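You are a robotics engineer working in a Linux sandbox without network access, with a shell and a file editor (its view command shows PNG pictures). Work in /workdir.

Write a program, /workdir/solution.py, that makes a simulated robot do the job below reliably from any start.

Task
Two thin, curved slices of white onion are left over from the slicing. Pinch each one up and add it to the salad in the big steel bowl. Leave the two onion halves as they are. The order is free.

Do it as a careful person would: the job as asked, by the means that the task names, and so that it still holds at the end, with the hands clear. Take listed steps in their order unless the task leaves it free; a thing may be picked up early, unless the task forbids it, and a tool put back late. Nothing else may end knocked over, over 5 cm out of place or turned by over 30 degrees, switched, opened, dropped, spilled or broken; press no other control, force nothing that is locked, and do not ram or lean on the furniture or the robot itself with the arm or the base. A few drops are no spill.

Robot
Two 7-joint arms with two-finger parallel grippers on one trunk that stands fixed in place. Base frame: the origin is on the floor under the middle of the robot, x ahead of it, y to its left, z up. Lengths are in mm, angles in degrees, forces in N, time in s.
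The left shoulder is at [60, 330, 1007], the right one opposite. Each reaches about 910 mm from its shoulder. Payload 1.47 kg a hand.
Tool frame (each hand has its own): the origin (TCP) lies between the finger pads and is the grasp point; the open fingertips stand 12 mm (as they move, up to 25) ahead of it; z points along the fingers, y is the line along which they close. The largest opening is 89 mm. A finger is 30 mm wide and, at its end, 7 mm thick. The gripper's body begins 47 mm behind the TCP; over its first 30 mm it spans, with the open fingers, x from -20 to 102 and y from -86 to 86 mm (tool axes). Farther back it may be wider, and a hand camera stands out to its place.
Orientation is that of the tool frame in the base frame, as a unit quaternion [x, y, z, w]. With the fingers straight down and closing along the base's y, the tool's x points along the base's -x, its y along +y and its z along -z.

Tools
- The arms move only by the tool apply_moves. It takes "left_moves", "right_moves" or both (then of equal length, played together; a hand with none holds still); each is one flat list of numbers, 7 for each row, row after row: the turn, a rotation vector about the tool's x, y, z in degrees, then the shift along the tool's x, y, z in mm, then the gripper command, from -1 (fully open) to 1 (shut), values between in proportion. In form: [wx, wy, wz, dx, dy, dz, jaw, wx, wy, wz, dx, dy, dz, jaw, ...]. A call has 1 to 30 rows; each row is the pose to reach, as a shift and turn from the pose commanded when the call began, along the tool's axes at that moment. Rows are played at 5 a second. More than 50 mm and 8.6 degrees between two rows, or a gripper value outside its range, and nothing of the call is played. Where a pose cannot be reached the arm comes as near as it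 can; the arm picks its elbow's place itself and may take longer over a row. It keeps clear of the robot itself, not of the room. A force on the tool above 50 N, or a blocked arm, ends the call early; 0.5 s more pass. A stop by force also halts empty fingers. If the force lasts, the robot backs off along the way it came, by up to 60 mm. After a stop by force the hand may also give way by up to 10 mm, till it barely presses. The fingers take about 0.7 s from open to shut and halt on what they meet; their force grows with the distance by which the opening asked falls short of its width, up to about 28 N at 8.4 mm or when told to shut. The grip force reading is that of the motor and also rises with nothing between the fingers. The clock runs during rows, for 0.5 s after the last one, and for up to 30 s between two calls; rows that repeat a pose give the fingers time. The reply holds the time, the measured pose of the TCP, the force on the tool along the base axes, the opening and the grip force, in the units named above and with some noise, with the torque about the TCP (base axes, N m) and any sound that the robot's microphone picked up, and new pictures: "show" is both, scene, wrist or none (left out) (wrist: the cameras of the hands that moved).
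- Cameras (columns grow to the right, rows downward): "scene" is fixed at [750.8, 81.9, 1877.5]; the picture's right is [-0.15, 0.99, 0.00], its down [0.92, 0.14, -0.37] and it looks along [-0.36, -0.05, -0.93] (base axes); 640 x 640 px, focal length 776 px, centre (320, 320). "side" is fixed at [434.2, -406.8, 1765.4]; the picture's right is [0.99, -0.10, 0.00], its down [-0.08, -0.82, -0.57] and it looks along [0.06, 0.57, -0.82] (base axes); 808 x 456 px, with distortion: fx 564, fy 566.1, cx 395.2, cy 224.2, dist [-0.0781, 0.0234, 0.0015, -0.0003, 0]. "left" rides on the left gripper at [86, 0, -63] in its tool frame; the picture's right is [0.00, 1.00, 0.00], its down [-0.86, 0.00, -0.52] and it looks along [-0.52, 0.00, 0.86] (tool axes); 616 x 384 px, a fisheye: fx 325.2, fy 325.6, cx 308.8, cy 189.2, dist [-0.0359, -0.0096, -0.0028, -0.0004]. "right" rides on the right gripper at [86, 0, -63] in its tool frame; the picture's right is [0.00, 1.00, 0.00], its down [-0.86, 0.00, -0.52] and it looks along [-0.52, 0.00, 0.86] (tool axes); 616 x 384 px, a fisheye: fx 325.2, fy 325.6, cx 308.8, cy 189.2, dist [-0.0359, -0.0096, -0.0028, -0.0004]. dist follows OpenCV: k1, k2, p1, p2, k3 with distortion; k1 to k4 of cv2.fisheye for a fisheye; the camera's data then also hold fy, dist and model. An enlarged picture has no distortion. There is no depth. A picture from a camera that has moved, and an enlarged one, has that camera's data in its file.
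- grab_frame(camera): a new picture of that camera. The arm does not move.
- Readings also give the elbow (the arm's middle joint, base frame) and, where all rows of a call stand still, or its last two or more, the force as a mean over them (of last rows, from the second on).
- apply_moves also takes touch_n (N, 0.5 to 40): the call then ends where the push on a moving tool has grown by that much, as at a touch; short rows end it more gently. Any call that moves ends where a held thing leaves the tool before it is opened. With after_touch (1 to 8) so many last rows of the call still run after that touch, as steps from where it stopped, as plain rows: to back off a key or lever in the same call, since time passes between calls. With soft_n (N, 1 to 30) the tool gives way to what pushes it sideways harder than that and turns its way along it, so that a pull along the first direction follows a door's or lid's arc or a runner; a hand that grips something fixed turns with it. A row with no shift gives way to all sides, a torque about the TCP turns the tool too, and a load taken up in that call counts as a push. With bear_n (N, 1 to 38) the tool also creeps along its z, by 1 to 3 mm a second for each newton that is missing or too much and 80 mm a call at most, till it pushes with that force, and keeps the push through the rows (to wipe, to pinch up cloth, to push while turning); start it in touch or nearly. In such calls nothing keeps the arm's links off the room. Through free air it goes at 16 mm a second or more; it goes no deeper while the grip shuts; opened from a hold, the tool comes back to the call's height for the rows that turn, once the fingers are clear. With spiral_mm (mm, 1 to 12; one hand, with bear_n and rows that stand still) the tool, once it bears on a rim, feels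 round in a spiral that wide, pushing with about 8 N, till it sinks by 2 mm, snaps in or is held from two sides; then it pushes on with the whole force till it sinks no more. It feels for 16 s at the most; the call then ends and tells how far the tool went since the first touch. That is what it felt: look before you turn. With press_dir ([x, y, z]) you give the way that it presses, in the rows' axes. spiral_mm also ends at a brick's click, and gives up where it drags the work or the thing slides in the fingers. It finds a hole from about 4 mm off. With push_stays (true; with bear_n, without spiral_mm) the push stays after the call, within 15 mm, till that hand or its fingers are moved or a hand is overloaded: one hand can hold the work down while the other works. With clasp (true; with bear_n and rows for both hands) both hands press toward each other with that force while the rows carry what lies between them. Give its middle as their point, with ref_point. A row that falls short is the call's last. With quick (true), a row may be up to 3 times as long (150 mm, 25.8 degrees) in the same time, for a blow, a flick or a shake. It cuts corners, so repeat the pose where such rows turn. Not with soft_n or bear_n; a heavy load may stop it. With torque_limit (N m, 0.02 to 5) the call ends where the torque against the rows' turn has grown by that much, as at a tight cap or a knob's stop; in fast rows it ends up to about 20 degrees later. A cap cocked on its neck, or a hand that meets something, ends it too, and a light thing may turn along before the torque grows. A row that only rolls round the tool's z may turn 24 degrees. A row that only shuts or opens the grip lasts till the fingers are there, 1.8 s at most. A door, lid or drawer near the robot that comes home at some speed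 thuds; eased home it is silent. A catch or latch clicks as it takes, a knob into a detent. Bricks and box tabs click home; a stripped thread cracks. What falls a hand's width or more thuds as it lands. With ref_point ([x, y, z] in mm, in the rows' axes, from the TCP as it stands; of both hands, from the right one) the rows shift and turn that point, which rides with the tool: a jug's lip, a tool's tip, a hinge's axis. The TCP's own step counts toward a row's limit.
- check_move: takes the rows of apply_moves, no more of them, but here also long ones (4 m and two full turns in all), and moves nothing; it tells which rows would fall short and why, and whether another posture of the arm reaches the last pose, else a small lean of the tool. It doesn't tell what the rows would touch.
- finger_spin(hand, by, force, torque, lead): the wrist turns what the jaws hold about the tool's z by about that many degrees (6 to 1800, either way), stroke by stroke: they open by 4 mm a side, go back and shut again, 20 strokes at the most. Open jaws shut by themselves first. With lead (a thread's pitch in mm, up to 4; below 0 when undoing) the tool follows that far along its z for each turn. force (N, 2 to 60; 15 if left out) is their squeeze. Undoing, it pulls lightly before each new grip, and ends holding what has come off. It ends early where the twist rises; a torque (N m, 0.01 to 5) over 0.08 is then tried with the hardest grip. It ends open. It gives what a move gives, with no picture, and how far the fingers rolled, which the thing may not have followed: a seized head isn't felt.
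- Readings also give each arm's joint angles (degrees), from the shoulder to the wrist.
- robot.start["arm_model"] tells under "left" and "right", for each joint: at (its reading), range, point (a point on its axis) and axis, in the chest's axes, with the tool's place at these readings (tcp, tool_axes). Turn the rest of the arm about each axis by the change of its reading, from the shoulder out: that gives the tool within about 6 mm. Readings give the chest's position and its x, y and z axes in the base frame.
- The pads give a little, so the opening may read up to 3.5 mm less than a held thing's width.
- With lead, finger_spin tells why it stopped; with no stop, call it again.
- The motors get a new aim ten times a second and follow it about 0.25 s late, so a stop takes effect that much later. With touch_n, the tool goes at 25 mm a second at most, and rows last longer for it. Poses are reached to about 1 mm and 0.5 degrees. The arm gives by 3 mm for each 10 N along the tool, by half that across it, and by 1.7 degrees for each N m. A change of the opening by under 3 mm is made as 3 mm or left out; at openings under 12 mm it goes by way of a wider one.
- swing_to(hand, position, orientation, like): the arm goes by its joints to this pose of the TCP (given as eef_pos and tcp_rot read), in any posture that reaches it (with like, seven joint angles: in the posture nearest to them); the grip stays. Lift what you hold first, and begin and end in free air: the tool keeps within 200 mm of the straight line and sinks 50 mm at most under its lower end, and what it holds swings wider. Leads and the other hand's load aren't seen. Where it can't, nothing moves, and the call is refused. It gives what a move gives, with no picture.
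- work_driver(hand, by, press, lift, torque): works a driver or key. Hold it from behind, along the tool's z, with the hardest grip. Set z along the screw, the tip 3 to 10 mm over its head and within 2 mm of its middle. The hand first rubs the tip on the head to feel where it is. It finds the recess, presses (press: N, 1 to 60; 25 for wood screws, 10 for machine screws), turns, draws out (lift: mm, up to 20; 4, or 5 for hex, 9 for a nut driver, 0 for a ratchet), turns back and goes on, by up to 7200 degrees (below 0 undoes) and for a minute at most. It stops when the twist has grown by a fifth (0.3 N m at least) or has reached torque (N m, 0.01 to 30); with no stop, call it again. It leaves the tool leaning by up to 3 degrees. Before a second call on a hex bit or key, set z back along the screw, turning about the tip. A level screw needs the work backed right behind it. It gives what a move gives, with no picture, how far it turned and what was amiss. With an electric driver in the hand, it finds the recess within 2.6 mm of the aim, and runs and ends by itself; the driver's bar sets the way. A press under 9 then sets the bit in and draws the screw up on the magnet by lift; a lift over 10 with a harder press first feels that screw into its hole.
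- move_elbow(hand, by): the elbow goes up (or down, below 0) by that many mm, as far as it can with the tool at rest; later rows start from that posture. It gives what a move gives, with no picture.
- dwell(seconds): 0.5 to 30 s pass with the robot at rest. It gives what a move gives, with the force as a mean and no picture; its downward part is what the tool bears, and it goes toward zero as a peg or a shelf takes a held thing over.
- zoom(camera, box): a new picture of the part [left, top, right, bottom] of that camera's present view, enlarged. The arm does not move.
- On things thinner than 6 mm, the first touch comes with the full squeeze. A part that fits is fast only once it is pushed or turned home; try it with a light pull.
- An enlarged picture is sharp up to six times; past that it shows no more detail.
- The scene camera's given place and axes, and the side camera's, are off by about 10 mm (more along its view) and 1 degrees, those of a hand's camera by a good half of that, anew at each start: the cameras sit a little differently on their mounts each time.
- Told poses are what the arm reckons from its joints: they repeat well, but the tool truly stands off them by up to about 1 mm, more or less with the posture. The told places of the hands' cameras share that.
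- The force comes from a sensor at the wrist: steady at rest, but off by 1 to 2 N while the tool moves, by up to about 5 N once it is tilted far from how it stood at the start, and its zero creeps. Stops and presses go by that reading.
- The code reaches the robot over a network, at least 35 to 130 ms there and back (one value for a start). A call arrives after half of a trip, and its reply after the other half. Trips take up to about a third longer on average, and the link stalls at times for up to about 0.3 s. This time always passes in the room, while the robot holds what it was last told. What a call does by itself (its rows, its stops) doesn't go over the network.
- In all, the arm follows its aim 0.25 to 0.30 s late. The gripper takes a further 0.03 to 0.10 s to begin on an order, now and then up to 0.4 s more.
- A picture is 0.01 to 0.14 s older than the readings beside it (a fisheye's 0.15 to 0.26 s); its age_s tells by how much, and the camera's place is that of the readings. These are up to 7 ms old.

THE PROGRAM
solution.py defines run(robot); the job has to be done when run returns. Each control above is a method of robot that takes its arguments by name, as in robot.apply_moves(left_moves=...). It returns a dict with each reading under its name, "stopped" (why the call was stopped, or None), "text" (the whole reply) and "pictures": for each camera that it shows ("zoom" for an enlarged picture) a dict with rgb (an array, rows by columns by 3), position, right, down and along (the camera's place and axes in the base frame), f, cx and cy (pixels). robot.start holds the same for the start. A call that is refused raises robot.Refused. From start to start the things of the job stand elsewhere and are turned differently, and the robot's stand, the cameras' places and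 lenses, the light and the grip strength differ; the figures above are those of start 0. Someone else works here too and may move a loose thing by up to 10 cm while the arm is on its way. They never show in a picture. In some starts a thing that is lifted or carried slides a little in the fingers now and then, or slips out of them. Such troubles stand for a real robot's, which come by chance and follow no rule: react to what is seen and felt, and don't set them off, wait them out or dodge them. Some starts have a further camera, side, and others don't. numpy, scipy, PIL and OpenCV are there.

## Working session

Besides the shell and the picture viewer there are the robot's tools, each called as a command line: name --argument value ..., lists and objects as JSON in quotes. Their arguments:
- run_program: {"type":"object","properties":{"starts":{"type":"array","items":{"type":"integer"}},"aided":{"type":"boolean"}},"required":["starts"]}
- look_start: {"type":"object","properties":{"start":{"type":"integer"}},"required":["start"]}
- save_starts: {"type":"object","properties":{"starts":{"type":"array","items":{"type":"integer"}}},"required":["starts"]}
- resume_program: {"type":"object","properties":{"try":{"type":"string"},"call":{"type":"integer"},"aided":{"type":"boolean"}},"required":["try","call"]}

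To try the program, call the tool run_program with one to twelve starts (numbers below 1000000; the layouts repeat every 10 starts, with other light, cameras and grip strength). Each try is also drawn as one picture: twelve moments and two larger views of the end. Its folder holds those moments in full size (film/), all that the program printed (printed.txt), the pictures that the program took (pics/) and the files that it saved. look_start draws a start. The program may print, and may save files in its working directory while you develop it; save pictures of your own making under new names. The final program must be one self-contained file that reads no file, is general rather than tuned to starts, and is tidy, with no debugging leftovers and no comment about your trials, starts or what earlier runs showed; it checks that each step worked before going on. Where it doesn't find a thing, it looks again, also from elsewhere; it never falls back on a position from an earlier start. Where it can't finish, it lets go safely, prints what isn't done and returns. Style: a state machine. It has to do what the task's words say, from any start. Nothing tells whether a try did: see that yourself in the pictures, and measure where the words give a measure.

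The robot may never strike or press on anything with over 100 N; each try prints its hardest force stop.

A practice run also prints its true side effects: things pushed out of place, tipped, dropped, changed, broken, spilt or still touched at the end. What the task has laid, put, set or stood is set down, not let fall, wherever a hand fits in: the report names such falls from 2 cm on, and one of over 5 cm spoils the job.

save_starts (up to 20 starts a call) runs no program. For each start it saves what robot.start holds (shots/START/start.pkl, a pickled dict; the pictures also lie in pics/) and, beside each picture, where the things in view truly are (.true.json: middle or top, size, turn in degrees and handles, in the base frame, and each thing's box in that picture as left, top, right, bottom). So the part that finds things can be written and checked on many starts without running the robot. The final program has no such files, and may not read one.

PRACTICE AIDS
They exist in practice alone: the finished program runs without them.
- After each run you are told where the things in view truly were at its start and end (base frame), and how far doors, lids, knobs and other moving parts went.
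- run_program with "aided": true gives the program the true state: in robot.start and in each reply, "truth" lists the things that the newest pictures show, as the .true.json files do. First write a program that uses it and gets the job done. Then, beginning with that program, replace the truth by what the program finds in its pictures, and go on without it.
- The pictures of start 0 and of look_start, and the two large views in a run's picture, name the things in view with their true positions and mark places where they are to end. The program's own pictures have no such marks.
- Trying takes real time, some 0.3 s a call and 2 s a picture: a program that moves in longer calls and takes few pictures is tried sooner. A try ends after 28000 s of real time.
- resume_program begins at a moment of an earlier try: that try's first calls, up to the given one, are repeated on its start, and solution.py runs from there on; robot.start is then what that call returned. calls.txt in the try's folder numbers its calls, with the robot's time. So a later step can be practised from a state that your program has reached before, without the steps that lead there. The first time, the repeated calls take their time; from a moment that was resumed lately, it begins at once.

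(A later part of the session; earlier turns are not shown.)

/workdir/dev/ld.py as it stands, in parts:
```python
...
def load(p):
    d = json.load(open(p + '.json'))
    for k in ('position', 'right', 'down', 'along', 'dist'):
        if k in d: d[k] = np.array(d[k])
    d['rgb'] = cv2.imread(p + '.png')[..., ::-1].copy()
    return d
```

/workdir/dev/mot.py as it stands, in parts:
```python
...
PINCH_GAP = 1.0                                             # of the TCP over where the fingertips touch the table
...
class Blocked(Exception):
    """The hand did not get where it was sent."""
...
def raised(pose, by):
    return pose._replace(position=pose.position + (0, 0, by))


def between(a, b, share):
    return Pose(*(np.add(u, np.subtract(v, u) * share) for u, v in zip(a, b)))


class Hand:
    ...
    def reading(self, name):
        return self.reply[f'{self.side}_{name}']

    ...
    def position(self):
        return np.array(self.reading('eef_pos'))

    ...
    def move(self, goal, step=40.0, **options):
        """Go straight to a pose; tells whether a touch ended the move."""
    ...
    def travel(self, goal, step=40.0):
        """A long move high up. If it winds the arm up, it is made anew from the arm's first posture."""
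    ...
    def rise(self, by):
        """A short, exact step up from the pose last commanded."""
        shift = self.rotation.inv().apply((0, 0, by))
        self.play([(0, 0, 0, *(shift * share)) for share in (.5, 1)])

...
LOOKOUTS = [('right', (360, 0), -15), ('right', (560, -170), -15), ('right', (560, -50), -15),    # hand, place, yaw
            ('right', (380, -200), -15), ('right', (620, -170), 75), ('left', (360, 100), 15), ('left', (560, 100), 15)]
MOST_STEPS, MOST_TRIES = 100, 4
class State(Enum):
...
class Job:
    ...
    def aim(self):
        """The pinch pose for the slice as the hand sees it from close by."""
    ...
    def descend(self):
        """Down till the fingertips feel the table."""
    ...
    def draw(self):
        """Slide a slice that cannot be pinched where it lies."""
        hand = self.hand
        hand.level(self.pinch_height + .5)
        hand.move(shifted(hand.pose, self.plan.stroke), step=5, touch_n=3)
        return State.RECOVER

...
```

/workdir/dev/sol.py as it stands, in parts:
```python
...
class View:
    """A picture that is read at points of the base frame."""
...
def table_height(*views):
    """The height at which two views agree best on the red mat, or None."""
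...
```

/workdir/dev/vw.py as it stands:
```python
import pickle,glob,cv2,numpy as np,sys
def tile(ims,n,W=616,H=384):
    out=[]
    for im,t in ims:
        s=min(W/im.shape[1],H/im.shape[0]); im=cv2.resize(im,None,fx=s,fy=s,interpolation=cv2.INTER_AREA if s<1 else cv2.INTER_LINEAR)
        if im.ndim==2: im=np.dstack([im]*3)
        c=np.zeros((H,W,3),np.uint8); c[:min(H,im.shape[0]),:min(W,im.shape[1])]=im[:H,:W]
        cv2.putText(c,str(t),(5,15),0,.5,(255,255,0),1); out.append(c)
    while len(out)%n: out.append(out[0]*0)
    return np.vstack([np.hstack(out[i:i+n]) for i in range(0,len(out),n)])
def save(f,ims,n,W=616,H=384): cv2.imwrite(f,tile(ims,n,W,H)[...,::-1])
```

```bash
cd /workdir; sed -n 1,420p dev/mot.py
```

```text
# ---------------------------------------------------------------- moving

# yaw: the way that the hand camera faces; tilt: the way that the fingers lean, as long as the lean's angle
Pose = namedtuple('Pose', 'position yaw tilt')

WRIST_BACK, WRIST_INWARD, WRIST_REACH = 247.0, 76.0, 641.0   # the wrist's place from the TCP, and from the shoulder
ROLL_LIMIT = 140.0              # of joints 1, 3 and 5
TWIST_LIMIT = 25.0              # the last joint ends where the camera faces this near to straight outward
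DESCENT_OPENING, HOLD_OPENING, RELEASE_OPENING, SHUT_OPENING = 30.0, 11.0, 22.0, 4.0
FIRST_OPENING, LEAST_OPENING = 14.0, 6.5                    # between these, the pads feel for the slice
CLOSING_STEP, CLOSING_RUN = .7, 6.5                         # the jaws make small changes exactly only from a run-up
HOLD_FORCE, TOUCH_FORCE, PINCH_FORCE = .18, .45, .75          # least grip force to count a slice as held, as met, as pinched
PINCH_GAP = 1.0                                             # of the TCP over where the fingertips touch the table
TRAVEL_HEIGHT = BOWL_HEIGHT + 40                            # of the fingertips over the table


class Slipped(Exception):
    """The slice has left the fingers."""


class Blocked(Exception):
    """The hand did not get where it was sent."""


def rotation_of(yaw, tilt):
    lean = Rotation.from_rotvec([tilt[1], -tilt[0], 0], degrees=True)
    return lean * Rotation.from_euler('yz', [180, yaw], degrees=True)


def tip_corners(rotation, opening):
    """The outer corners of the fingertips, from the TCP along the base's axes."""
    return rotation.apply(lattice([-15, 15], [-opening / 2 - 7, opening / 2 + 7], [tip_length(opening)]).reshape(-1, 3))


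def raised(pose, by):
    return pose._replace(position=pose.position + (0, 0, by))


def between(a, b, share):
    return Pose(*(np.add(u, np.subtract(v, u) * share) for u, v in zip(a, b)))


class Hand:
    """One arm with its gripper and camera."""

    def __init__(self, robot, side):
        self.robot, self.side, self.reply = robot, side, robot.start
        self.shoulder = np.add(robot.start['chest position'], robot.start['arm_model'][side]['point'][1])
        self.outward = np.sign(self.shoulder[1])
        self.first_posture = dict(position=self.reading('eef_pos'), orientation=self.reading('tcp_rot'),
                                  like=self.reading('joint angles'))
        self.asked = FULL_OPENING
        self.open_pictures = [robot.start['pictures'][side]]
        self.camera_offset = np.zeros(3)
        self.free_force = 0.0

    def reading(self, name):
        return self.reply[f'{self.side}_{name}']

    @property
    def position(self):
        return np.array(self.reading('eef_pos'))

    @property
    def rotation(self):
        return Rotation.from_quat(self.reading('tcp_rot'))

    @property
    def pose(self):
        fingers = self.rotation.apply((0, 0, 1))
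        tilt = unit(bearing(fingers)) * np.degrees(np.arccos(np.clip(-fingers[2], -1, 1)))
        upright = rotation_of(0, (0, 0)) * rotation_of(0, tilt).inv() * self.rotation
        return Pose(self.position, bearing(upright.apply((-1, 0, 0))), tilt)

    @property
    def tip_height(self):
        return self.position[2] + tip_corners(self.rotation, self.reading('width'))[:, 2].min()

    def azimuth(self, point):
        return bearing(np.subtract(point[:2], self.shoulder[:2]))

    def twist(self, pose):
        """The yaw counted from straight outward, which the last joint cannot turn through."""
        return (pose.yaw - self.azimuth(pose.position)) % 360

    def reaches(self, pose):
        wrist = pose.position - rotation_of(pose.yaw, pose.tilt).apply((0, 0, WRIST_BACK))
        wrist[:2] -= WRIST_INWARD * unit(self.azimuth(wrist))
        return distance(wrist, self.shoulder) < WRIST_REACH and TWIST_LIMIT <= self.twist(pose) <= 360 - TWIST_LIMIT

    def pointing(self, target, yaw, away=0.0, least_tilt=(0, 0)):
        """A pose whose fingers point at a target from that much higher up, leaning as far as its reach needs."""
        for lean in range(36):
            tilt = least_tilt + lean * unit(self.azimuth(target))
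            fingers = rotation_of(yaw, tilt).apply((0, 0, 1))
            pose = Pose(target + fingers * (away / fingers[2] - tip_length(HOLD_OPENING)), yaw, tilt)
            if self.reaches(pose):
                break
        return pose

    def play(self, rows, **options):
        """Play rows of turn and shift; tells whether a touch ended them."""
        jaw = 1 - 2 * self.asked / FULL_OPENING
        moves = [float(value) for row in rows for value in (*row, jaw)]
        self.reply = self.robot.apply_moves(**{f'{self.side}_moves': moves}, **options)
        stopped = self.reply['stopped']
        if stopped and 'held thing' in stopped:
            raise Slipped(stopped)
        if stopped and 'as much as was asked' not in stopped:
            raise Blocked(stopped)
        return bool(stopped)

    def move(self, goal, step=40.0, **options):
        """Go straight to a pose; tells whether a touch ended the move."""
        for _ in range(8):
            start, back = self.pose, self.rotation.inv()
            turn = (wrapped(self.azimuth(goal.position) - self.azimuth(start.position))
                    + self.twist(goal) - self.twist(start))
            count = 1 + int(max(distance(goal.position, start.position) / step,
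                                np.hypot(turn, distance(goal.tilt, start.tilt)) / 7))
            way = [between(start, goal._replace(yaw=start.yaw + turn), (k + 1) / count) for k in range(count)]
            rows = [(*(back * rotation_of(p.yaw, p.tilt)).as_rotvec(degrees=True),
                     *back.apply(p.position - start.position)) for p in way[:17]]
            if self.play(rows + rows[-1:], **options):
                return True
            if count <= 17:
                break
        if distance(self.position, goal.position) > 10:
            raise Blocked(f'the {self.side} hand fell short')
        return False

    def wound_up(self):
        """Whether the arm, which picks its elbow's place itself, has drifted toward the end of a rolling joint."""
        return np.abs(self.reading('joint angles')[0:5:2]).max() > ROLL_LIMIT

    def travel(self, goal, step=40.0):
        """A long move high up. If it winds the arm up, it is made anew from the arm's first posture."""
        try:
            self.move(goal, step)
        except Blocked:
            if not self.wound_up():
                raise
        if self.wound_up():
            self.rise(50)
            self.reply = self.robot.swing_to(hand=self.side, **self.first_posture)
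            self.move(goal, step)

    def withdraw(self, table):
        """Back along the fingers, up to where they pass over the bowl."""
        if self.tip_height < table + TRAVEL_HEIGHT - 20:
            self.rise(15)
            tips = self.position + self.rotation.apply((0, 0, tip_length(HOLD_OPENING)))
            self.move(self.pointing(tips, self.pose.yaw, table + TRAVEL_HEIGHT - tips[2], self.pose.tilt))

    def park(self):
        position = self.shoulder + (220, 90 * self.outward, 220)
        self.travel(Pose(position, self.azimuth(position) + 50 * self.outward, (0, 0)))

    def rise(self, by):
        """A short, exact step up from the pose last commanded."""
        shift = self.rotation.inv().apply((0, 0, by))
        self.play([(0, 0, 0, *(shift * share)) for share in (.5, 1)])

    def bears(self):
        """Whether the fingertips press on something under them."""
        return self.reading('force')[2] > self.free_force + 1

    def level(self, height):
        """Bring the TCP to a height more exactly than a single move does."""
        for _ in range(10):
            error = height - self.position[2]
            if error > .42 or error < -.42 and not self.bears():
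                self.rise(.6 * error)

    def set_opening(self, opening):
        self.asked = opening
        self.play([(0,) * 6])

    def grip_force(self):
        """The mean of a few readings, since one is about as noisy as the grip is light."""
        forces = []
        for _ in range(4):
            self.play([(0,) * 6])
            forces.append(self.reading('grip_force'))
        return np.mean(forces)

    def photograph(self):
        """A new picture. The first ones that show the open fingers serve to place the camera."""
        picture = self.robot.grab_frame(camera=self.side)['pictures'][self.side]
        if self.reading('width') > FULL_OPENING - 2 and len(self.open_pictures) < 4:
            self.open_pictures.append(picture)
            self.camera_offset = camera_offset(self.open_pictures, self.position, self.rotation, self.reading('width'))
        return picture

    def look(self):
        picture = self.photograph()
        return View(picture, self.camera_offset)


# ---------------------------------------------------------------- planning

Obstacle = namedtuple('Obstacle', 'middle radius top taper')    # an upright cone; the radius is that of its top
Plan = namedtuple('Plan', 'hand above down opening stroke')     # stroke: a shift along the table, or None for a pinch

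# A pad that slants by more than this wedges itself on top of a slice.
SKEWS, PITCHES, ROLLS = (0, -8, 8, -16, 16), (0, -1, 1, -2, 2), (0, -1.5, 1.5)
STROKE_LENGTH, EASY_REACH = 45.0, 690.0


def shifted(pose, by):
    return pose._replace(position=pose.position + at_height(by, 0))


@cache
def hand_points(opening):
    """Points of the tool frame that fill the fingers, their links, the body, the camera and its counterpart."""
    fingers = opening / 2 + 11
    boxes = [((-15, 15), (-fingers, fingers), (-15, 24)), ((-17, 17), (-42, 42), (-35, -15)),
             ((-25, 25), (-70, 70), (-150, -35)), ((25, 102), (-17, 17), (-90, -47)), ((-70, -25), (-25, 25), (-125, -75))]
    return np.concatenate([lattice(*[np.linspace(*span, 4) for span in box]).reshape(-1, 3) for box in boxes])


def clearances(poses, opening, obstacles):
    """For each obstacle, the hand's least distance from it."""
    points = np.concatenate([p.position + rotation_of(p.yaw, p.tilt).apply(hand_points(opening)) for p in poses])
    xy, z = points[:, :2], points[:, 2]
    return np.array([np.maximum(distance(xy, middle) - radius + taper * (top - z).clip(0), z - top).min()
                     for middle, radius, top, taper in obstacles])


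def way_down(hand, down, target):
    """Poses on the way from a look at a target to a pose on the table; none if these are out of reach."""
    if not hand.reaches(raised(down, 5)):
        return []
    above = hand.pointing(target, down.yaw, TRAVEL_HEIGHT, down.tilt)
    return [*(between(above, raised(down, 20), k / 8) for k in range(9)), down] if hand.reaches(above) else []


def pinch_pose(onion, yaw, tilt, opening, table):
    """The pose in which the fingertips touch the table on both sides of a slice, square to its curve."""
    centre, across = onion.middle - ARC_RADIUS * unit(onion.heading), unit(yaw + 90)
    middle = centre + (ARC_RADIUS - 2) * across * np.sign(across @ unit(onion.heading))
    corners = tip_corners(rotation_of(yaw, tilt), opening)
    return Pose(at_height(middle - corners.mean(0)[:2], table - corners[:, 2].min()), yaw, tilt)


def plan_pinch(hand, onion, obstacles, table):
    """The squarest and most upright pinch that is in reach and clear of the obstacles, or None."""
    best, best_cost = None, np.inf
    for skew, pitch, roll, quarter in product(SKEWS, PITCHES, ROLLS, (-90, 90)):
        cost = .4 * abs(skew) + abs(pitch) + 3 * abs(roll)
        yaw, opening = onion.heading + quarter + skew, DESCENT_OPENING + .5 * abs(skew)
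        down = pinch_pose(onion, yaw, pitch * unit(yaw) + roll * unit(yaw + 90), opening, table)
        way = cost < best_cost and way_down(hand, down, at_height(onion.middle, table))
        if way:
            gaps = clearances(way, opening, obstacles)
            cost += (20 - gaps).clip(0).sum() / 4 + abs(hand.twist(down) - hand.twist(hand.pose)) / 200
            if gaps.min() > 0 and cost < best_cost:
                best, best_cost = Plan(hand, way[0], down, opening, None), cost
    return best


def plan_stroke(hand, onion, obstacles, table):
    """A stroke of the shut fingertips that draws a slice to where there is more room to pinch it, or None."""
    arc = np.r_[onion.middle - ARC_RADIUS * unit(onion.heading), onion.heading]
    spine = arc_points(arc, np.linspace(-1, 1, 15), np.zeros(15), table)[0, :, :2]
    centre = spine.mean(0)

    def crowding(xy):
        room = [EASY_REACH - distance(hand.shoulder[:2], xy),
                *(distance(xy, middle) - 1.4 * radius - 18 for middle, radius, _, _ in obstacles)]
        return np.subtract(20, room).clip(0).sum()

    gains = {heading: crowding(centre) - crowding(centre + STROKE_LENGTH * unit(heading)) for heading in range(0, 360, 15)}
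    options = product((heading for heading in gains if gains[heading] >= 0), range(-90, 91, 30), range(6, 31, 8))
    for heading, slant, lean in sorted(options, key=lambda option: abs(option[1]) / 3 - gains[option[0]]):
        ahead, tilt = unit(heading), -lean * unit(heading + slant)
        rear = ((spine - centre) @ ahead)[abs((spine - centre) @ unit(heading + 90)) < 22].min()
        for yaw in heading + slant + np.array([90, -90, 0, 180]):
            corners = tip_corners(rotation_of(yaw, tilt), SHUT_OPENING)
            edge = corners[np.argsort(corners[:, 2])[:2]].mean(0)
            start = at_height(centre + (rear - 10 - ((corners - edge)[:, :2] @ ahead).max()) * ahead, table)
            down, stroke = Pose(start - edge, yaw, tilt), (STROKE_LENGTH + 12) * ahead
            way = way_down(hand, down, start)
            drawn = [shifted(down, stroke * share) for share in (.25, .5, .75, 1)]
            if way and hand.reaches(drawn[-1]) and clearances(way + drawn, SHUT_OPENING, obstacles).min() > 0:
                return Plan(hand, way[0], down, SHUT_OPENING, stroke)
    return None


# ---------------------------------------------------------------- the job

SURE, CLEAR, LIKELY, HALF_HIDDEN = .68, .62, .58, .4     # least match of a crescent
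LOOKOUT_HEIGHT = 1130.0
LOOKOUTS = [('right', (360, 0), -15), ('right', (560, -170), -15), ('right', (560, -50), -15),    # hand, place, yaw
            ('right', (380, -200), -15), ('right', (620, -170), 75), ('left', (360, 100), 15), ('left', (560, 100), 15)]
MOST_STEPS, MOST_TRIES = 100, 4


class State(Enum):
    SURVEY = auto()
    APPROACH = auto()
    DESCEND = auto()
    DRAW = auto()
    ALIGN = auto()
    PINCH = auto()
    LIFT = auto()
    CARRY = auto()
    LAY = auto()
    CHECK = auto()
    RECOVER = auto()
    FINISH = auto()


class Job:
    """Each state is the method of its name and returns the next state."""

    def __init__(self, robot):
        self.robot = robot
        self.troubles = (Slipped, Blocked, robot.Refused)
        self.hands = {side: Hand(robot, side) for side in ('left', 'right')}
        self.hand = self.hands['left']      # the one at work; it is parked before the other takes over
        self.table = self.bowl = self.bowl_in_scene = None
        self.halves = []
        self.on_table = []                  # slices seen in the last survey
        self.waiting = []                   # those of them that are still to be tried
        self.tries = []                     # places where a slice has been gone for
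        self.onion = self.plan = self.pinch_height = None
        self.holding = False
        self.bowl_views = []
        self.laid = []                      # places where slices were let go
        self.in_bowl = 0

    def run(self):
        state = State.SURVEY
        for _ in range(MOST_STEPS):
            if state is State.FINISH:
                break
            try:
                state = getattr(self, state.name.lower())()
            except self.troubles as trouble:
                print(f'{state.name}: {trouble}')
                self.holding &= not isinstance(trouble, Slipped)
                state = State.RECOVER
        self.finish()

    # ---- helpers

    def use(self, hand):
        if hand is not self.hand:
            self.hand.park()
            self.hand = hand

    def photograph_from(self, side, xy, yaw):
        self.use(self.hands[side])
        self.hand.travel(Pose(at_height(xy, LOOKOUT_HEIGHT), yaw, (0, 0)))
        return self.hand.photograph()

    def added(self):
        return min(max(self.in_bowl, len(self.laid)), SLICE_COUNT)

    def tries_at(self, onion):
        return sum(distance(onion.middle, place) < 25 for place in self.tries)

    def off_bowl(self, view, xy):
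        """How far the line of sight to a place on the table passes outside of the bowl's rim."""
        sight = (view.origin[:2] - xy) / (view.origin[2] - self.table)
        return distance(xy + BOWL_HEIGHT * sight, self.bowl) - BOWL_RADIUS

    def slices_in(self, views, middle, half, least):
        """The slices that the views show on the table, each of them once."""
        slices = []
        for view in views:
            for onion in find_slices(view, middle, half, self.table, least):
                if self.off_bowl(view, onion.middle) > 8 and all(distance(onion.middle, o.middle) > 25 for o in slices):
                    slices.append(onion)
        return slices

    def note_halves(self, view):
        seen = [half for half in find_halves(view, self.table) if self.off_bowl(view, half) > 15]
        self.halves = seen + [half for half in self.halves if all(distance(half, new) > 40 for new in seen)]

    def bowl_has_moved(self):
        """Judged with the scene camera, which sees the bowl also when the hand looks away from it."""
        before = self.bowl_in_scene
        if before is None:
            before = find_bowl(View(self.robot.start['pictures']['scene']), self.table)
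        now = find_bowl(View(self.robot.grab_frame(camera='scene')['pictures']['scene']), self.table)
        if now is None:
            return False
        self.bowl_in_scene = now
        return before is not None and distance(before, now) > 20

    def make_plan(self):
        """A pinch, or a stroke where none is possible or two have failed; best by the hand at work and with room to spare."""
        hands = sorted(self.hands.values(), key=lambda hand: hand is not self.hand)
        planners = [plan_pinch, plan_stroke] if self.tries_at(self.onion) <= 2 else [plan_stroke, plan_pinch]
        for margin, planner, hand in product((12, 4), planners, hands):
            obstacles = [Obstacle(self.bowl, BOWL_RADIUS + margin, self.table + BOWL_HEIGHT + margin, .4),
                         *(Obstacle(half, HALF_RADIUS + margin / 3, self.table + HALF_HEIGHT + 4, 0) for half in self.halves)]
            plan = planner(hand, self.onion, obstacles, self.table)
            if plan:
                return plan
        return None

    def aim(self):
        """The pinch pose for the slice as the hand sees it from close by."""
        down = self.plan.down
        for onion in find_slices(self.hand.look(), self.onion.middle, 50, self.table, HALF_HIDDEN):
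            turn = wrapped(onion.heading - self.onion.heading)
            if distance(onion.middle, self.onion.middle) < 20 and abs(turn) < 15:
                return pinch_pose(onion, down.yaw + turn, down.tilt, self.plan.opening, self.table)
        raise Blocked('the slice is not where it was')

    def close_to(self, opening):
        """The grip force at an opening, with fingertips that neither drag on the table nor ride up on the slice."""
        hand = self.hand
        for _ in range(5):
```

```bash
cd /workdir; sed -n 421,1000p dev/mot.py; cat dev/build.sh dev/dbg.py dev/st.sh
```

```text
            hand.set_opening(max(opening + CLOSING_RUN, hand.asked))
            hand.level(self.pinch_height)
            if hand.bears():
                self.pinch_height += .5
                continue
            hand.set_opening(opening)
            force = hand.grip_force()
            if not hand.bears():
                return force
            self.pinch_height -= .4
        raise Blocked('the fingers do not get beside the slice')

    def look_for_bowl(self):
        """From the working hand's lookouts."""
        for side, xy, yaw in LOOKOUTS:
            if side == self.hand.side:
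                bowl = find_bowl(View(self.photograph_from(side, xy, yaw), self.hand.camera_offset), self.table)
                if bowl is not None:
                    return bowl
        raise Blocked('the bowl is not to be seen')

    def inspect_bowl(self):
        """Look into the bowl from two places over it, and follow it if it has been moved."""
        hand = self.hand
        for _ in range(4):
            yaw = hand.azimuth(self.bowl) + np.clip(hand.twist(hand.pose), 90, 270)
            targets = [self.bowl + 25 * unit(yaw) + aside * unit(yaw + 90) for aside in (-25, 25)]
            posts = [hand.pointing(at_height(xy, self.table + SALAD_HEIGHT), yaw, TRAVEL_HEIGHT - SALAD_HEIGHT + 10)
                     for xy in targets]
            self.bowl_views = []
            for post in sorted(posts, key=lambda post: distance(post.position, hand.position)):
                hand.travel(post, step=30)
                self.bowl_views.append(hand.look())
            bowl = find_bowl(self.bowl_views[-1], self.table)
            if bowl is not None and distance(bowl, self.bowl) < 28:
                return
            self.bowl = self.look_for_bowl() if bowl is None else bowl
        raise Blocked('the bowl is not under the hand')

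    def let_go(self):
        """Open the fingers and withdraw; a slice that they may still hold is put back first."""
        hand = self.hand
        if self.holding:
            self.holding = False
            hand.withdraw(self.table)
            hand.travel(self.plan.above)
            if not hand.move(raised(self.plan.down, 20), step=20, touch_n=5):
                hand.move(raised(self.plan.down, 4), touch_n=3)
        if hand.asked < RELEASE_OPENING:
            hand.set_opening(RELEASE_OPENING)
        if self.table is not None:
            hand.withdraw(self.table)
        hand.set_opening(FULL_OPENING)

    # ---- states

    def survey(self):
        """Look from one place after another till the table, the bowl and a slice are found."""
        shots = []
        for side, xy, yaw in LOOKOUTS:
            shots.append((self.hands[side], self.photograph_from(side, xy, yaw)))
            if len(shots) < 3:
                continue
            views = [View(picture, hand.camera_offset) for hand, picture in shots]
            if self.pinch_height is None:       # the table has not been felt yet
                self.table = table_height(views[1], views[-1]) or self.table
            bowls = (find_bowl(view, self.table) for view in views if self.table)
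            self.bowl = next((bowl for bowl in bowls if bowl is not None), self.bowl)
            if self.bowl is None:
                continue
            self.halves = []
            for view in views:
                self.note_halves(view)
            self.on_table = seen = self.slices_in(views[::-1], *WORK_AREA, SURE)
            if not seen and len(shots) == len(LOOKOUTS) and self.added() < SLICE_COUNT:
                seen = self.slices_in(views[::-1], self.bowl, 2 * BOWL_RADIUS, LIKELY)   # the bowl may hide part of one
            self.waiting = sorted((onion for onion in seen if self.tries_at(onion) < MOST_TRIES), key=self.tries_at)
            if self.waiting:
                return State.APPROACH
        return State.FINISH

    def approach(self):
        """Hover over the next slice, and follow it if it has been moved."""
        if not self.waiting:
            return State.SURVEY
        self.onion = self.waiting.pop(0)
        self.tries.append(self.onion.middle)
        self.plan = self.make_plan()
        for _ in range(4):
            if self.plan is None:
                break
            self.use(self.plan.hand)
            self.hand.asked = FULL_OPENING
            self.hand.travel(self.plan.above)
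            if self.bowl_has_moved():
                return State.SURVEY
            view, expected = self.hand.look(), self.onion.middle
            self.note_halves(view)
            found = self.slices_in([view], expected, 160, CLEAR)
            if not found:
                break
            self.onion = min(found, key=lambda onion: distance(onion.middle, expected))
            self.plan = self.make_plan()
            if self.plan and self.plan.hand is self.hand and distance(self.onion.middle, expected) < 25:
                return State.DESCEND
        self.tries.append(self.onion.middle)
        return State.APPROACH

    def descend(self):
        """Down till the fingertips feel the table."""
        hand, down = self.hand, self.plan.down
        hand.asked = self.plan.opening
        hand.travel(self.plan.above)
        if hand.move(raised(down, 20), step=20, touch_n=5):
            raise Blocked('something is in the way')
        if self.plan.stroke is None:
            down = self.aim()
        if hand.move(raised(down, 10), step=5, touch_n=3):
            raise Blocked('something is in the way')
        hand.free_force = hand.reading('force')[2]
        if not hand.move(raised(down, -16), step=2, touch_n=2.5) or abs(hand.tip_height - self.table) > 14:
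            raise Blocked('the table is not where it was seen')
        self.table, self.pinch_height = hand.tip_height, hand.position[2] + PINCH_GAP
        hand.rise(2)
        return State.ALIGN if self.plan.stroke is None else State.DRAW

    def draw(self):
        """Slide a slice that cannot be pinched where it lies."""
        hand = self.hand
        hand.level(self.pinch_height + .5)
        hand.move(shifted(hand.pose, self.plan.stroke), step=5, touch_n=3)
        return State.RECOVER

    def align(self):
        """A slice that lies askew would jam between the pads."""
        hand = self.hand
        for tolerance in (1.2, 1.2, 1.8, 2.5):
            down = self.aim()
            error = (down.position - hand.position)[:2]
            if np.linalg.norm(error) < tolerance and abs(wrapped(down.yaw - hand.pose.yaw)) < 3 * tolerance:
                return State.PINCH
            if abs(error @ unit(down.yaw + 90)) > 7:
                break
            hand.move(down._replace(position=at_height(down.position[:2], self.pinch_height + 1.5)), step=3)
        raise Blocked('the fingers do not stand square to the slice')

    def pinch(self):
        """Close a little farther each time till the pads feel the slice.

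        The jaws would crush it if the opening asked lay a millimetre under its width.
        """
        opening = FIRST_OPENING
        while opening > LEAST_OPENING:
            force = self.close_to(opening)
            if force > PINCH_FORCE:
                self.holding = True
                return State.LIFT
            step = CLOSING_STEP / 2 if force > TOUCH_FORCE else CLOSING_STEP
            opening = min(self.hand.reading('width') - step, opening - .1)
        raise Blocked('the pads feel no slice')

    def lift(self):
        hand = self.hand
        hand.rise(10)
        if hand.grip_force() < HOLD_FORCE:
            raise Slipped('the slice did not come up')
        self.tries = [place for place in self.tries if distance(place, self.onion.middle) > 25]
        hand.move(self.plan.above, step=25)
        return State.CARRY

    def carry(self):
        self.inspect_bowl()
        return State.LAY

    def lay(self):
        """Let go just over the flattest free spot of the salad, also if so light a grip is no longer felt."""
        hand, yaw = self.hand, self.hand.pose.yaw
        xy = square(self.bowl, 70, 1.5)
        heights = salad_heights(self.bowl_views, xy, self.table)

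        def under(spot):
            return heights[(abs((xy - spot) @ unit(yaw)) < 32) & (abs((xy - spot) @ unit(yaw + 90)) < 14)]

        def cost(spot):
            crowding = sum(max(0, 30 - distance(spot, other)) for other in self.laid)
            return np.percentile(under(spot), 97) - np.median(under(spot)) + crowding + distance(spot, self.bowl) / 8

        spot = min((self.bowl + a * unit(yaw) + b * unit(yaw + 90)
                    for a, b in product(range(-5, 16, 5), range(-30, 31, 5))), key=cost)
        low = hand.pointing(at_height(spot, np.percentile(under(spot), 97) + 4), yaw)
        if not hand.move(raised(low, 20), step=15, touch_n=4):
            hand.move(low, step=2, touch_n=2)
        if hand.grip_force() > HOLD_FORCE:
            self.laid.append(spot)
        hand.set_opening(RELEASE_OPENING)
        self.holding = False
        hand.rise(25)
        return State.CHECK

    def check(self):
        """Count the slices in the salad. Unless both were laid and are seen there, the search goes on."""
        self.let_go()
        self.inspect_bowl()
        self.in_bowl = max(count_in_salad(view, self.bowl, self.table) for view in self.bowl_views)
        if min(self.in_bowl, len(self.laid)) < SLICE_COUNT:
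            return State.APPROACH
        self.on_table = []
        return State.FINISH

    def recover(self):
        self.let_go()
        self.waiting = []
        if self.bowl is not None and distance(self.hand.position[:2], self.bowl) < BOWL_RADIUS + 30:
            return State.CHECK
        return State.SURVEY

    def finish(self):
        try:
            self.let_go()
            self.hand.park()
        except self.troubles as trouble:
            print(f'Not done: the hand is not parked ({trouble})')
        missing = max(SLICE_COUNT - self.added(), bool(self.on_table))
        print(f'Not done: {missing:d} of {SLICE_COUNT} slices not in the salad' if missing else 'Done: both slices are in the salad')


def run(robot):
    Job(robot).run()
#!/bin/bash
cd /workdir; cat dev/vis.py dev/mot.py > dev/sol.py
if [ "$1" = final ]; then cp dev/sol.py solution.py; else cat dev/sol.py dev/dbg.py > solution.py; fi
python3 -m py_compile solution.py && wc -l solution.py


_LOG = []
def _wrap():
    np.set_printoptions(precision=1, suppress=True)
    play, photo, close_to, aim = Hand.play, Hand.photograph, Job.close_to, Job.aim
    def p2(self, rows, **o):
        try: return play(self, rows, **o)
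        finally:
            r = self.reading
            _LOG.append(f"  t{self.reply['time_s']} {self.side[0]} n{len(rows)} {r('eef_pos')} F{r('force')} ask{self.asked:.2f} w{r('width')} g{r('grip_force')} j {[int(a) for a in r('joint angles')]} {(self.reply['stopped'] or '')[:30]} {self.reply.get('sound') or ''}")
            _G.append(r('grip_force'))
    def ph(self):
        p = photo(self); _V.append(dict(pic=p, off=self.camera_offset.copy(), p=self.position, q=self.rotation.as_quat(), w=self.reading('width'), side=self.side, state=_S[0], table=_S[1].table, bowl=_S[1].bowl, t=self.reply['time_s']))
        return p
    def c2(self, opening):
        f = close_to(self, opening)
        if f > .2: _N.append(f'{opening:.1f}:{self.hand.reading("width")}/{f:.1f}')
        return f
    def a2(self):
        d = aim(self)
        if 1:
            e = (d.position - self.hand.position)[:2]; _N.append(f'({e @ unit(d.yaw):.1f} {e @ unit(d.yaw + 90):.1f} {wrapped(d.yaw - self.hand.pose.yaw):.0f})')
        return d
    Hand.play, Hand.photograph, Job.close_to, Job.aim = p2, ph, c2, a2
    for st in State:
        name = st.name.lower()
        def mk(f, name):
            def g(self):
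                _S[:] = [name, self]; _LOG.append(name.upper()); del _G[:], _N[:]
                out = None
                try:
                    out = f(self)
                    return out
                finally:
                    msg = ' '.join(_N)
                    if name == 'survey' and out: msg = f'table {self.table:.1f} bowl {self.bowl} halves {self.halves} seen {[(o.middle, int(o.heading)) for o in self.waiting]}'.replace('array', '')
                    if name == 'approach' and self.plan:
                        d = self.plan.down; msg = f'{self.hand.side} {self.onion.middle} h{self.onion.heading:.0f} tw{self.hand.twist(d):.0f} pitch {np.dot(d.tilt, unit(d.yaw)):.0f} roll {np.dot(d.tilt, unit(d.yaw + 90)):.1f} w{self.plan.opening:.0f} {"" if self.plan.stroke is None else self.plan.stroke}'
                    if name == 'descend': msg += f' table {self.table:.1f}'; _Z[:] = [self.pinch_height]
                    if name == 'pinch': msg += f' h{self.hand.position[2] - _Z[0] + PINCH_GAP:.1f} max {max(_G or [0])}'
                    if name == 'lift': msg = f'g{np.mean(_G[-4:] or 0):.1f}'
                    if name == 'lay': msg = f'bowl {self.bowl} at {self.hand.position[:2]} tips {self.hand.tip_height - 25:.0f} g{np.mean(_G[-6:-2] or 0):.1f} touch {"stopped" in "".join(_LOG[-4:])}'
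                    if name == 'check': msg = f'{self.in_bowl}'
                    _T.append(f'{name} {msg} -> {out and out.name[:4]}')
            return g
        setattr(Job, name, mk(getattr(Job, name), name))
_V, _S, _G, _N, _T, _Z = [], [None, None], [], [], [], [0]
_wrap()
def run(robot):
    import pickle
    try: Job(robot).run()
    finally:
        open('log.txt', 'w').write('\n'.join(_LOG)); open('states.txt', 'w').write('\n'.join(_T) + '\n'); pickle.dump(_V, open('views.pkl', 'wb'))
#!/bin/bash
# st.sh RUN [regex]: compact per-state summary
for d in /workdir/runs/$1*; do echo "== $(basename $d)"; grep -E "${2:-.}" $d/states.txt | sed 's/ -> \(DESC\|ALIG\|PINC\|LIFT\|CARR\|LAY\|CHEC\|APPR\)$//' | grep -v '^search $' | tr '\n' '|' | sed 's/|approach/\n approach/g'; echo; done
```

```bash
cd /workdir; ls runs | tail -40; ls runs/033*77776*; cat runs/033*77776*/states.txt | head -30; cat dev/vv.py; nproc
```

```text
027_start54
027_start55
027_start57
027_start59
027_start60
027_start61
027_start62
027_start63
028_start0
028_start5
029_start0
029_start1
029_start2
029_start3
029_start5
029_start6
029_start8
029_start9
030_start3
031_start1
031_start16
031_start3
031_start4
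031_start5
031_start7
031_start9
032_start10
032_start12
032_start13
032_start15
032_start17
032_start18
033_start1066
033_start20417
033_start303038
033_start480011
033_start5002
033_start654324
033_start77776
033_start912349
calls.txt
film
film.png
log.txt
pics
printed.txt
solution.py
states.txt
views.pkl
survey table 866.5 bowl [517.  58.] halves [([ 810., -123.]), ([ 840., -219.])] seen [(([ 724.2, -226.7]), 51), (([736., -66.]), 135)] -> APPR
approach right [ 727.3 -228.5] h51 tw313 pitch 0 roll 0.0 w30  -> DESC
descend (-5.3 1.2 2) table 866.5 -> None
recover  -> SURV
survey table 864.9 bowl [519.  58.] halves [([ 813., -123.]), ([ 840., -219.])] seen [(([736.7, -66.4]), 136), (([ 725.9, -227.9]), 50)] -> APPR
approach right [748.2 -58.3] h136 tw113 pitch -0 roll -22.0 w4 [-40.3 -40.3] -> DESC
descend  table 864.9 -> None
recover  -> SURV
survey table 864.4 bowl [522.  56.] halves [([ 810., -126.]), ([ 837., -222.])] seen [(([733.6, -69.7]), 136), (([ 723.2, -231.4]), 52)] -> APPR
approach right [738.6 -65.6] h136 tw113 pitch -0 roll -22.0 w4 [-40.3 -40.3] -> DESC
descend  table 864.4 -> None
recover  -> SURV
survey table 864.3 bowl [520.  56.] halves [([ 807., -129.]), ([ 837., -225.])] seen [(([ 721.8, -234.9]), 52), (([731.1, -73. ]), 136)] -> APPR
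approach right [ 723.6 -236.2] h51 tw313 pitch 0 roll 0.0 w30  -> DESC
descend (-5.2 -0.3 3) table 864.3 -> None
recover  -> SURV
survey table 866.6 bowl [519.  58.] halves [([ 804., -129.]), ([ 834., -225.])] seen [(([729.3, -72.9]), 136), (([ 718.7, -233.3]), 54)] -> APPR
approach right [741.4 -65.9] h137 tw113 pitch -0 roll -22.0 w4 [-40.3 -40.3] -> DESC
descend  table 866.6 -> None
recover  -> SURV
survey table 866.2 bowl [519.  58.] halves [([ 801., -132.]), ([ 831., -228.])] seen [(([ 715.7, -236.2]), 56), (([725.3, -76.5]), 136)] -> APPR
approach right [ 723.6 -239.3] h52 tw191 pitch -0 roll 6.0 w4 [-14.8  55.1] -> DESC
descend  table 866.2 -> None
recover  -> SURV
survey table 867.2 bowl [517.  58.] halves [([ 798., -129.]), ([ 831., -228.])] seen [(([724.3, -76.3]), 136), (([ 714.3, -235.2]), 56)] -> APPR
approach right [736.4 -72. ] h138 tw293 pitch -0 roll 22.0 w4 [-40.3 -40.3] -> DESC
descend  table 867.2 -> None
recover  -> SURV
survey table 869.0 bowl [518.  58.] halves [([ 795., -132.]), ([ 825., -231.])] seen [(([ 713.2, -239.5]), 52)] -> APPR
approach right [ 722.1 -243.5] h52 tw192 pitch -0 roll 6.0 w4 [-14.8  55.1] -> DESC
import pickle,sys
from vw import save
V=pickle.load(open(f'/workdir/runs/{sys.argv[1]}/views.pkl','rb'))
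sel=[int(a) for a in sys.argv[2:]] or range(len(V))
save('/workdir/v/a.png',[(V[i]['pic']['rgb'],f"{i} {V[i]['state']} t{V[i]['t']}") for i in sel],3,554,346)
2
```

```bash
cd /workdir/dev; cat > th.py <<'E'
import pickle,glob,sys,re
from sol import *
rows=[]
for d in sorted(glob.glob('/workdir/runs/0[23]*/views.pkl')):
    run=int(d.split('/')[3][:3])
    if run not in (27,33,31,32,26,25): continue
    V=pickle.load(open(d,'rb'))
    s=[v for v in V[:3] if v['state']=='survey']
    if len(s)<3: continue
    views=[View(v['pic'],s[-1]['off']) for v in s]
    hs=[table_height(views[a],views[b]) for a,b in ((1,2),(0,1),(0,2))]
    print(d.split('/')[3], np.round(s[-1]['off'],1), [None if h is None else round(h-881,1) for h in hs], [np.round(v['p']).tolist() for v in s][1:] if not rows else '')
    rows.append(1)
E
python3 th.py; cat /workdir/runs/033*77776*/log.txt | head -40
```

```text
025_start1 [-1.6 -2.4 -4. ] [np.float64(3.0), np.float64(6.8), np.float64(5.3)] [[560.0, -171.0, 1129.0], [560.0, -49.0, 1130.0]]
025_start39 [ 2.5 -2.1 -0.8] [np.float64(-1.7), None, None] 
025_start46 [ 2.5 -1.1 10.7] [np.float64(7.1), None, None] 
025_start48 [-5.5 -0.2 -3.1] [np.float64(-0.5), None, None] 
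026_start0 [ 2.7 -3.3  8.5] [np.float64(3.6), np.float64(4.8), np.float64(8.3)] 
026_start1 [-1.7 -2.6 -3.9] [np.float64(-4.5), np.float64(4.9), np.float64(5.9)] 
026_start2 [2.4 1.1 6.2] [np.float64(-0.7), np.float64(1.4), np.float64(4.3)] 
026_start3 [-2.7  0.3  1.7] [np.float64(4.9), None, np.float64(-5.3)] 
027_start50 [ 1.4 -9.1 12.1] [np.float64(5.7), np.float64(9.1), np.float64(13.0)] 
027_start51 [ 5.3 -4.2  3.8] [np.float64(7.5), np.float64(14.4), np.float64(17.9)] 
027_start52 [ 0.6 -1.7  7.8] [np.float64(-0.1), np.float64(2.0), np.float64(5.0)] 
027_start53 [ 1.   5.4 -2. ] [np.float64(3.5), None, None] 
027_start54 [-0.6  8.3  0.5] [np.float64(3.5), None, np.float64(4.5)] 
027_start55 [ 0.5 -0.2 16.2] [np.float64(2.9), None, None] 
027_start57 [-1.4 -5.7  6.3] [np.float64(3.0), np.float64(4.4), np.float64(4.4)] 
027_start59 [-1.6 -3.8 -6.4] [np.float64(0.9), None, np.float64(1.6)] 
027_start60 [0.3 3.4 2.4] [np.float64(-1.8), np.float64(-13.5), np.float64(-17.0)] 
027_start61 [ 2.1  1.2 -6.9] [np.float64(1.8), np.float64(2.6), np.float64(5.5)] 
027_start62 [ 1.9 -0.5 -3.2] [np.float64(2.4), np.float64(2.3), np.float64(2.8)] 
027_start63 [7.5 1.7 6.4] [np.float64(-0.7), None, None] 
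031_start1 [-1.6 -2.2 -4.4] [np.float64(0.5), np.float64(5.3), np.float64(6.8)] 
031_start16 [-3.8  0.2  2.7] [np.float64(4.3), None, None] 
031_start3 [-2.8  0.2  1.8] [np.float64(3.9), None, None] 
031_start4 [-0.9 -6.7  5.1] [np.float64(4.8), None, None] 
031_start5 [ 2.8 -4.   2.5] [np.float64(7.0), np.float64(12.3), np.float64(13.8)] 
031_start7 [2.4 3.5 3.8] [np.float64(-0.8), np.float64(2.0), np.float64(3.4)] 
031_start9 [-4.9  1.2 11.2] [np.float64(5.5), None, np.float64(6.1)] 
032_start10 [ 0.5 -4.6  5.6] [np.float64(-1.1), np.float64(1.0), np.float64(-0.5)] 
032_start12 [ 0.6 -0.9  1.8] [np.float64(2.2), np.float64(2.1), np.float64(0.6)] 
032_start13 [ 1.1 -3.8 -7.4] [np.float64(4.2), None, np.float64(6.4)] 
032_start15 [ 4.5  1.4 -2.3] [np.float64(3.3), np.float64(2.3), np.float64(1.8)] 
032_start17 [ 3.5  1.2 -0.2] [np.float64(3.1), np.float64(8.9), np.float64(9.3)] 
032_start18 [ 5.5 -4.2  5.4] [np.float64(4.3), None, None] 
033_start1066 [ 2.4  4.5 -4.7] [np.float64(2.7), None, None] 
033_start20417 [1.8 0.8 1.9] [np.float64(-0.4), np.float64(-0.5), np.float64(-0.0)] 
033_start303038 [-6.2  7.6 -1.8] [np.float64(-0.4), None, None] 
033_start480011 [-4.4  1.7  9.7] [np.float64(0.2), np.float64(6.9), np.float64(11.4)] 
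033_start5002 [-1.1  1.9 -2.9] [np.float64(-1.5), np.float64(-2.9), np.float64(-4.4)] 
033_start654324 [0.2 7.3 8.7] [np.float64(0.2), None, np.float64(5.9)] 
033_start77776 [ 1.7 -9.8 -4.6] [np.float64(-14.5), None, None] 
033_start912349 [-3.7 -1.5 13.7] [np.float64(8.7), None, np.float64(17.4)] 
SURVEY
  t3.0 l n12 [279.7, 420.4, 1227.6] F[-0.1, 0.2, -0.3] ask89.00 w88.8 g0.1 j [11, -38, -16, 103, -10, 113, -112]  
  t5.2 r n7 [360.3, 0.7, 1130.2] F[0.1, 0.0, -0.2] ask89.00 w88.8 g0.0 j [70, -5, -21, 95, -1, 89, -115]  
  t7.6 r n8 [560.2, -170.8, 1129.3] F[0.2, -0.1, -0.4] ask89.00 w88.8 g0.1 j [50, 14, -40, 75, 9, 93, -153]  
  t9.3 r n5 [559.2, -48.4, 1129.8] F[0.0, -0.1, -0.1] ask89.00 w88.8 g0.0 j [50, 27, -33, 57, 15, 99, -143]  
APPROACH
  t15.3 r n8 [719.3, -228.2, 1029.8] F[0.1, 0.6, -0.5] ask89.00 w88.8 g0.1 j [22, 48, -35, 40, 26, 94, -141]  
DESCEND
  t17.4 r n2 [718.7, -229.5, 1029.5] F[0.1, 0.3, -0.4] ask30.00 w29.7 g0.2 j [24, 46, -36, 45, 26, 91, -141]  
  t22.9 r n7 [726.3, -230.6, 910.2] F[-0.2, 0.2, -0.7] ask30.00 w29.7 g0.0 j [28, 50, -36, 59, 28, 77, -144]  
  t24.6 r n4 [724.6, -226.5, 904.9] F[0.0, 0.8, 0.1] ask30.00 w29.7 g0.1 j [28, 50, -36, 59, 27, 77, -146] stopped in row 4 (right hand): 
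RECOVER
  t25.6 r n2 [724.3, -227.0, 920.1] F[0.2, 0.4, -0.5] ask30.00 w29.7 g0.0 j [27, 50, -36, 57, 27, 79, -145]  
  t27.2 r n4 [717.4, -227.8, 1029.6] F[-0.1, 0.0, -0.6] ask30.00 w29.7 g0.1 j [23, 46, -34, 45, 24, 90, -143]  
  t28.4 r n1 [717.4, -228.0, 1028.6] F[0.3, 0.2, -0.7] ask89.00 w88.8 g0.1 j [23, 46, -34, 45, 24, 91, -143]  
SURVEY
  t31.4 r n12 [359.8, 0.9, 1129.2] F[-0.5, 0.5, -0.7] ask89.00 w88.8 g0.0 j [71, -5, -21, 96, -2, 89, -115]  
  t33.7 r n8 [560.7, -171.5, 1129.5] F[0.5, 0.3, -0.5] ask89.00 w88.8 g0.0 j [53, 15, -44, 75, 10, 93, -154]  
  t35.5 r n5 [559.8, -48.9, 1129.5] F[0.2, 0.4, -0.3] ask89.00 w88.8 g0.0 j [52, 27, -37, 57, 16, 99, -144]  
APPROACH
  t42.9 r n18 [649.6, -70.3, 1072.3] F[-0.1, 0.2, -0.7] ask89.00 w88.8 g0.1 j [55, 36, -55, 66, 36, 82, -43]  
  t46.5 r n15 [722.9, -86.8, 1026.8] F[0.1, -0.2, -0.4] ask89.00 w88.8 g0.1 j [52, 46, -62, 67, 57, 72, 39]  
DESCEND
  t48.6 r n2 [734.7, -78.9, 1024.9] F[0.0, 0.1, -0.9] ask4.00 w3.3 g0.1 j [48, 49, -60, 61, 57, 74, 41]  
  t54.7 r n8 [780.2, -33.9, 910.1] F[0.0, 0.0, -0.3] ask4.00 w3.3 g0.1 j [39, 65, -52, 45, 61, 67, 46]  
  t55.9 r n3 [780.3, -33.8, 904.9] F[-0.4, 0.2, 0.5] ask4.00 w2.7 g0.1 j [39, 65, -51, 46, 61, 66, 46] stopped in row 3 (right hand): 
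RECOVER
  t56.9 r n1 [779.9, -33.2, 907.3] F[-1.2, 0.4, 2.6] ask22.00 w21.9 g0.1 j [39, 65, -51, 46, 61, 66, 46]  
  t58.0 r n2 [780.1, -34.0, 919.9] F[-0.4, -0.1, -0.8] ask22.00 w21.9 g0.0 j [39, 64, -51, 44, 60, 68, 47]  
  t59.4 r n4 [749.6, -64.8, 1025.7] F[0.2, 0.1, -0.2] ask22.00 w21.9 g0.0 j [42, 51, -54, 51, 54, 75, 46]  
  t60.8 r n1 [749.7, -64.9, 1025.3] F[0.2, 0.0, -0.2] ask89.00 w88.8 g0.1 j [42, 51, -54, 51, 54, 75, 46]  
SURVEY
  t65.1 r n18 [535.8, -28.2, 1083.1] F[-0.1, -0.1, -1.3] ask89.00 w88.8 g0.1 j [81, 15, -58, 89, 16, 73, -48]  
  t68.7 r n15 [360.2, -0.4, 1129.6] F[0.6, 0.6, -0.2] ask89.00 w88.8 g0.0 j [98, -8, -45, 96, -5, 89, -112]  
  t71.0 r n8 [560.3, -170.2, 1130.5] F[-0.1, 0.6, -0.1] ask89.00 w88.8 g0.1 j [65, 20, -63, 74, 18, 95, -159]  
  t72.7 r n5 [559.8, -49.8, 1129.1] F[0.4, 0.4, -0.6] ask89.00 w88.8 g0.1 j [60, 32, -56, 56, 27, 102, -149]  
APPROACH
  t80.0 r n16 [708.4, -79.3, 1027.0] F[-0.2, 0.3, -0.4] ask89.00 w88.8 g0.1 j [45, 53, -60, 46, 46, 87, -56]  
DESCEND
  t84.5 r n17 [725.8, -86.8, 1025.5] F[-0.1, -0.1, -0.7] ask4.00 w4.8 g0.1 j [53, 52, -71, 64, 65, 78, 38]  
```

```bash
cd /workdir/dev; cp mot.py mot_v4.py; python3 - <<'E'
s=open('mot.py').read()
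old=s[s.index("    def descend(self):"):s.index("    def draw(self):")]
new='''    def descend(self):
        """Down till the fingertips feel the table. If its height was misjudged, so were the places of the things."""
        hand, down = self.hand, self.plan.down
        hand.asked = self.plan.opening
        hand.travel(self.plan.above)
        near = between(self.plan.above, raised(down, 20), .87)
        blocked = hand.move(near, step=20, touch_n=5)
        if not blocked and self.plan.stroke is None:
            down = self.aim()
            blocked = hand.move(raised(down, near.position[2] - down.position[2]), step=5, touch_n=3)
        if blocked:
            raise Blocked('something is in the way')
        hand.free_force = hand.reading('force')[2]
        touched = any(hand.move(raised(down, gap), step=2, touch_n=2.5) for gap in (20, -30))
        error = hand.tip_height - self.table
        if not touched or error > (TABLE_DOUBT if self.pinch_height is None else TABLE_PLAY):
            raise Blocked('the table is not where it was seen')
        self.table, self.pinch_height = hand.tip_height, hand.position[2] + PINCH_GAP
        hand.rise(2)
        if abs(error) > TABLE_PLAY:
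            self.tries.pop()
            return State.RECOVER
        return State.ALIGN if self.plan.stroke is None else State.DRAW

'''
s=s.replace(old,new)
s=s.replace("MOST_STEPS, MOST_TRIES = 100, 4\n","TABLE_DOUBT, TABLE_PLAY = 26.0, 8.0     # how far the table's height may be off when seen, and when felt\nMOST_STEPS, MOST_TRIES = 100, 4\n")
s=s.replace('''        shots = []
        for side, xy, yaw in LOOKOUTS:
            shots.append''','''        shots, heights = [], []
        for side, xy, yaw in LOOKOUTS:
            shots.append''')
s=s.replace('''            if self.pinch_height is None:       # the table has not been felt yet
                self.table = table_height(views[1], views[-1]) or self.table
''','''            if self.pinch_height is None:       # the table has not been felt yet
                heights += filter(None, [table_height(views[1], views[-1])])
                self.table = np.median(heights) if heights else self.table
''')
open('mot.py','w').write(s)
E
./build.sh
cat > bias.py <<'E'


_th = table_height
def table_height(*v):
    h = _th(*v)
    return h and h + _BIAS[0]
_BIAS = [0]
_run = run
def run(robot):
    _BIAS[0] = (-20, 20)[int(robot.start['left_eef_pos'][0] * 10) % 2]
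    print('bias', _BIAS[0])
    _run(robot)
E
```

```text
1006 solution.py
```

run_program --starts '[77776]' --aided true

```text
start 77776: the program ran to its end; ended at 526 s after 291 calls; force stops 0; side effects: none; picture: runs/034_start77776/film.png
truly, at the start (base frame, mm): slice of onion middle [721.0, -236.0, 883.0], turned 171.0 degrees; big steel salad bowl middle [523.0, 53.0, 929.0], turned 87.0 degrees; slice of onion middle [749.0, -72.0, 883.0], turned -106.0 degrees; strip of chilli middle [493.0, 81.0, 922.0], turned 87.0 degrees; slice of tomato middle [465.0, 67.0, 911.0], turned 87.0 degrees; slice of tomato middle [495.0, 67.0, 916.0], turned 87.0 degrees; slice of tomato middle [467.0, 19.0, 912.0], turned 87.0 degrees; pinch of chopped herbs middle [457.0, 49.0, 903.0], turned 87.0 degrees; pinch of chopped herbs middle [462.0, 88.0, 903.0], turned 87.0 degrees; strip of chilli middle [503.0, 34.0, 917.0], turned 98.0 degrees; strip of chilli middle [500.0, 26.0, 917.0], turned 87.0 degrees; strip of chilli middle [492.0, 9.0, 917.0], turned 79.0 degrees; strip of chilli middle [483.0, -8.0, 916.0], turned 95.0 degrees; pinch of chopped herbs middle [462.0, 14.0, 903.0], turned 87.0 degrees; strip of chilli middle [499.0, 0.0, 919.0], turned 96.0 degrees; strip of chilli middle [488.0, -14.0, 918.0], turned 91.0 degrees
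truly, at the end (base frame, mm): slice of onion middle [721.0, -240.0, 883.0], turned 173.0 degrees; big steel salad bowl middle [518.0, 54.0, 929.0], turned 82.0 degrees; slice of onion middle [678.0, -124.0, 883.0], turned -162.0 degrees
truly, parts that move: top drawer slides from 0 (shut) to 475 (open) mm: 0 at the start, 0 to 0 on the way, 0 at the end
ALIGN: the slice is not where it was
ALIGN: the slice is not where it was
ALIGN: the slice is not where it was
ALIGN: the slice is not where it was
ALIGN: the slice is not where it was
ALIGN: the slice is not where it was
PINCH: the fingers do not get beside the slice
Not done: 2 of 2 slices not in the salad
```

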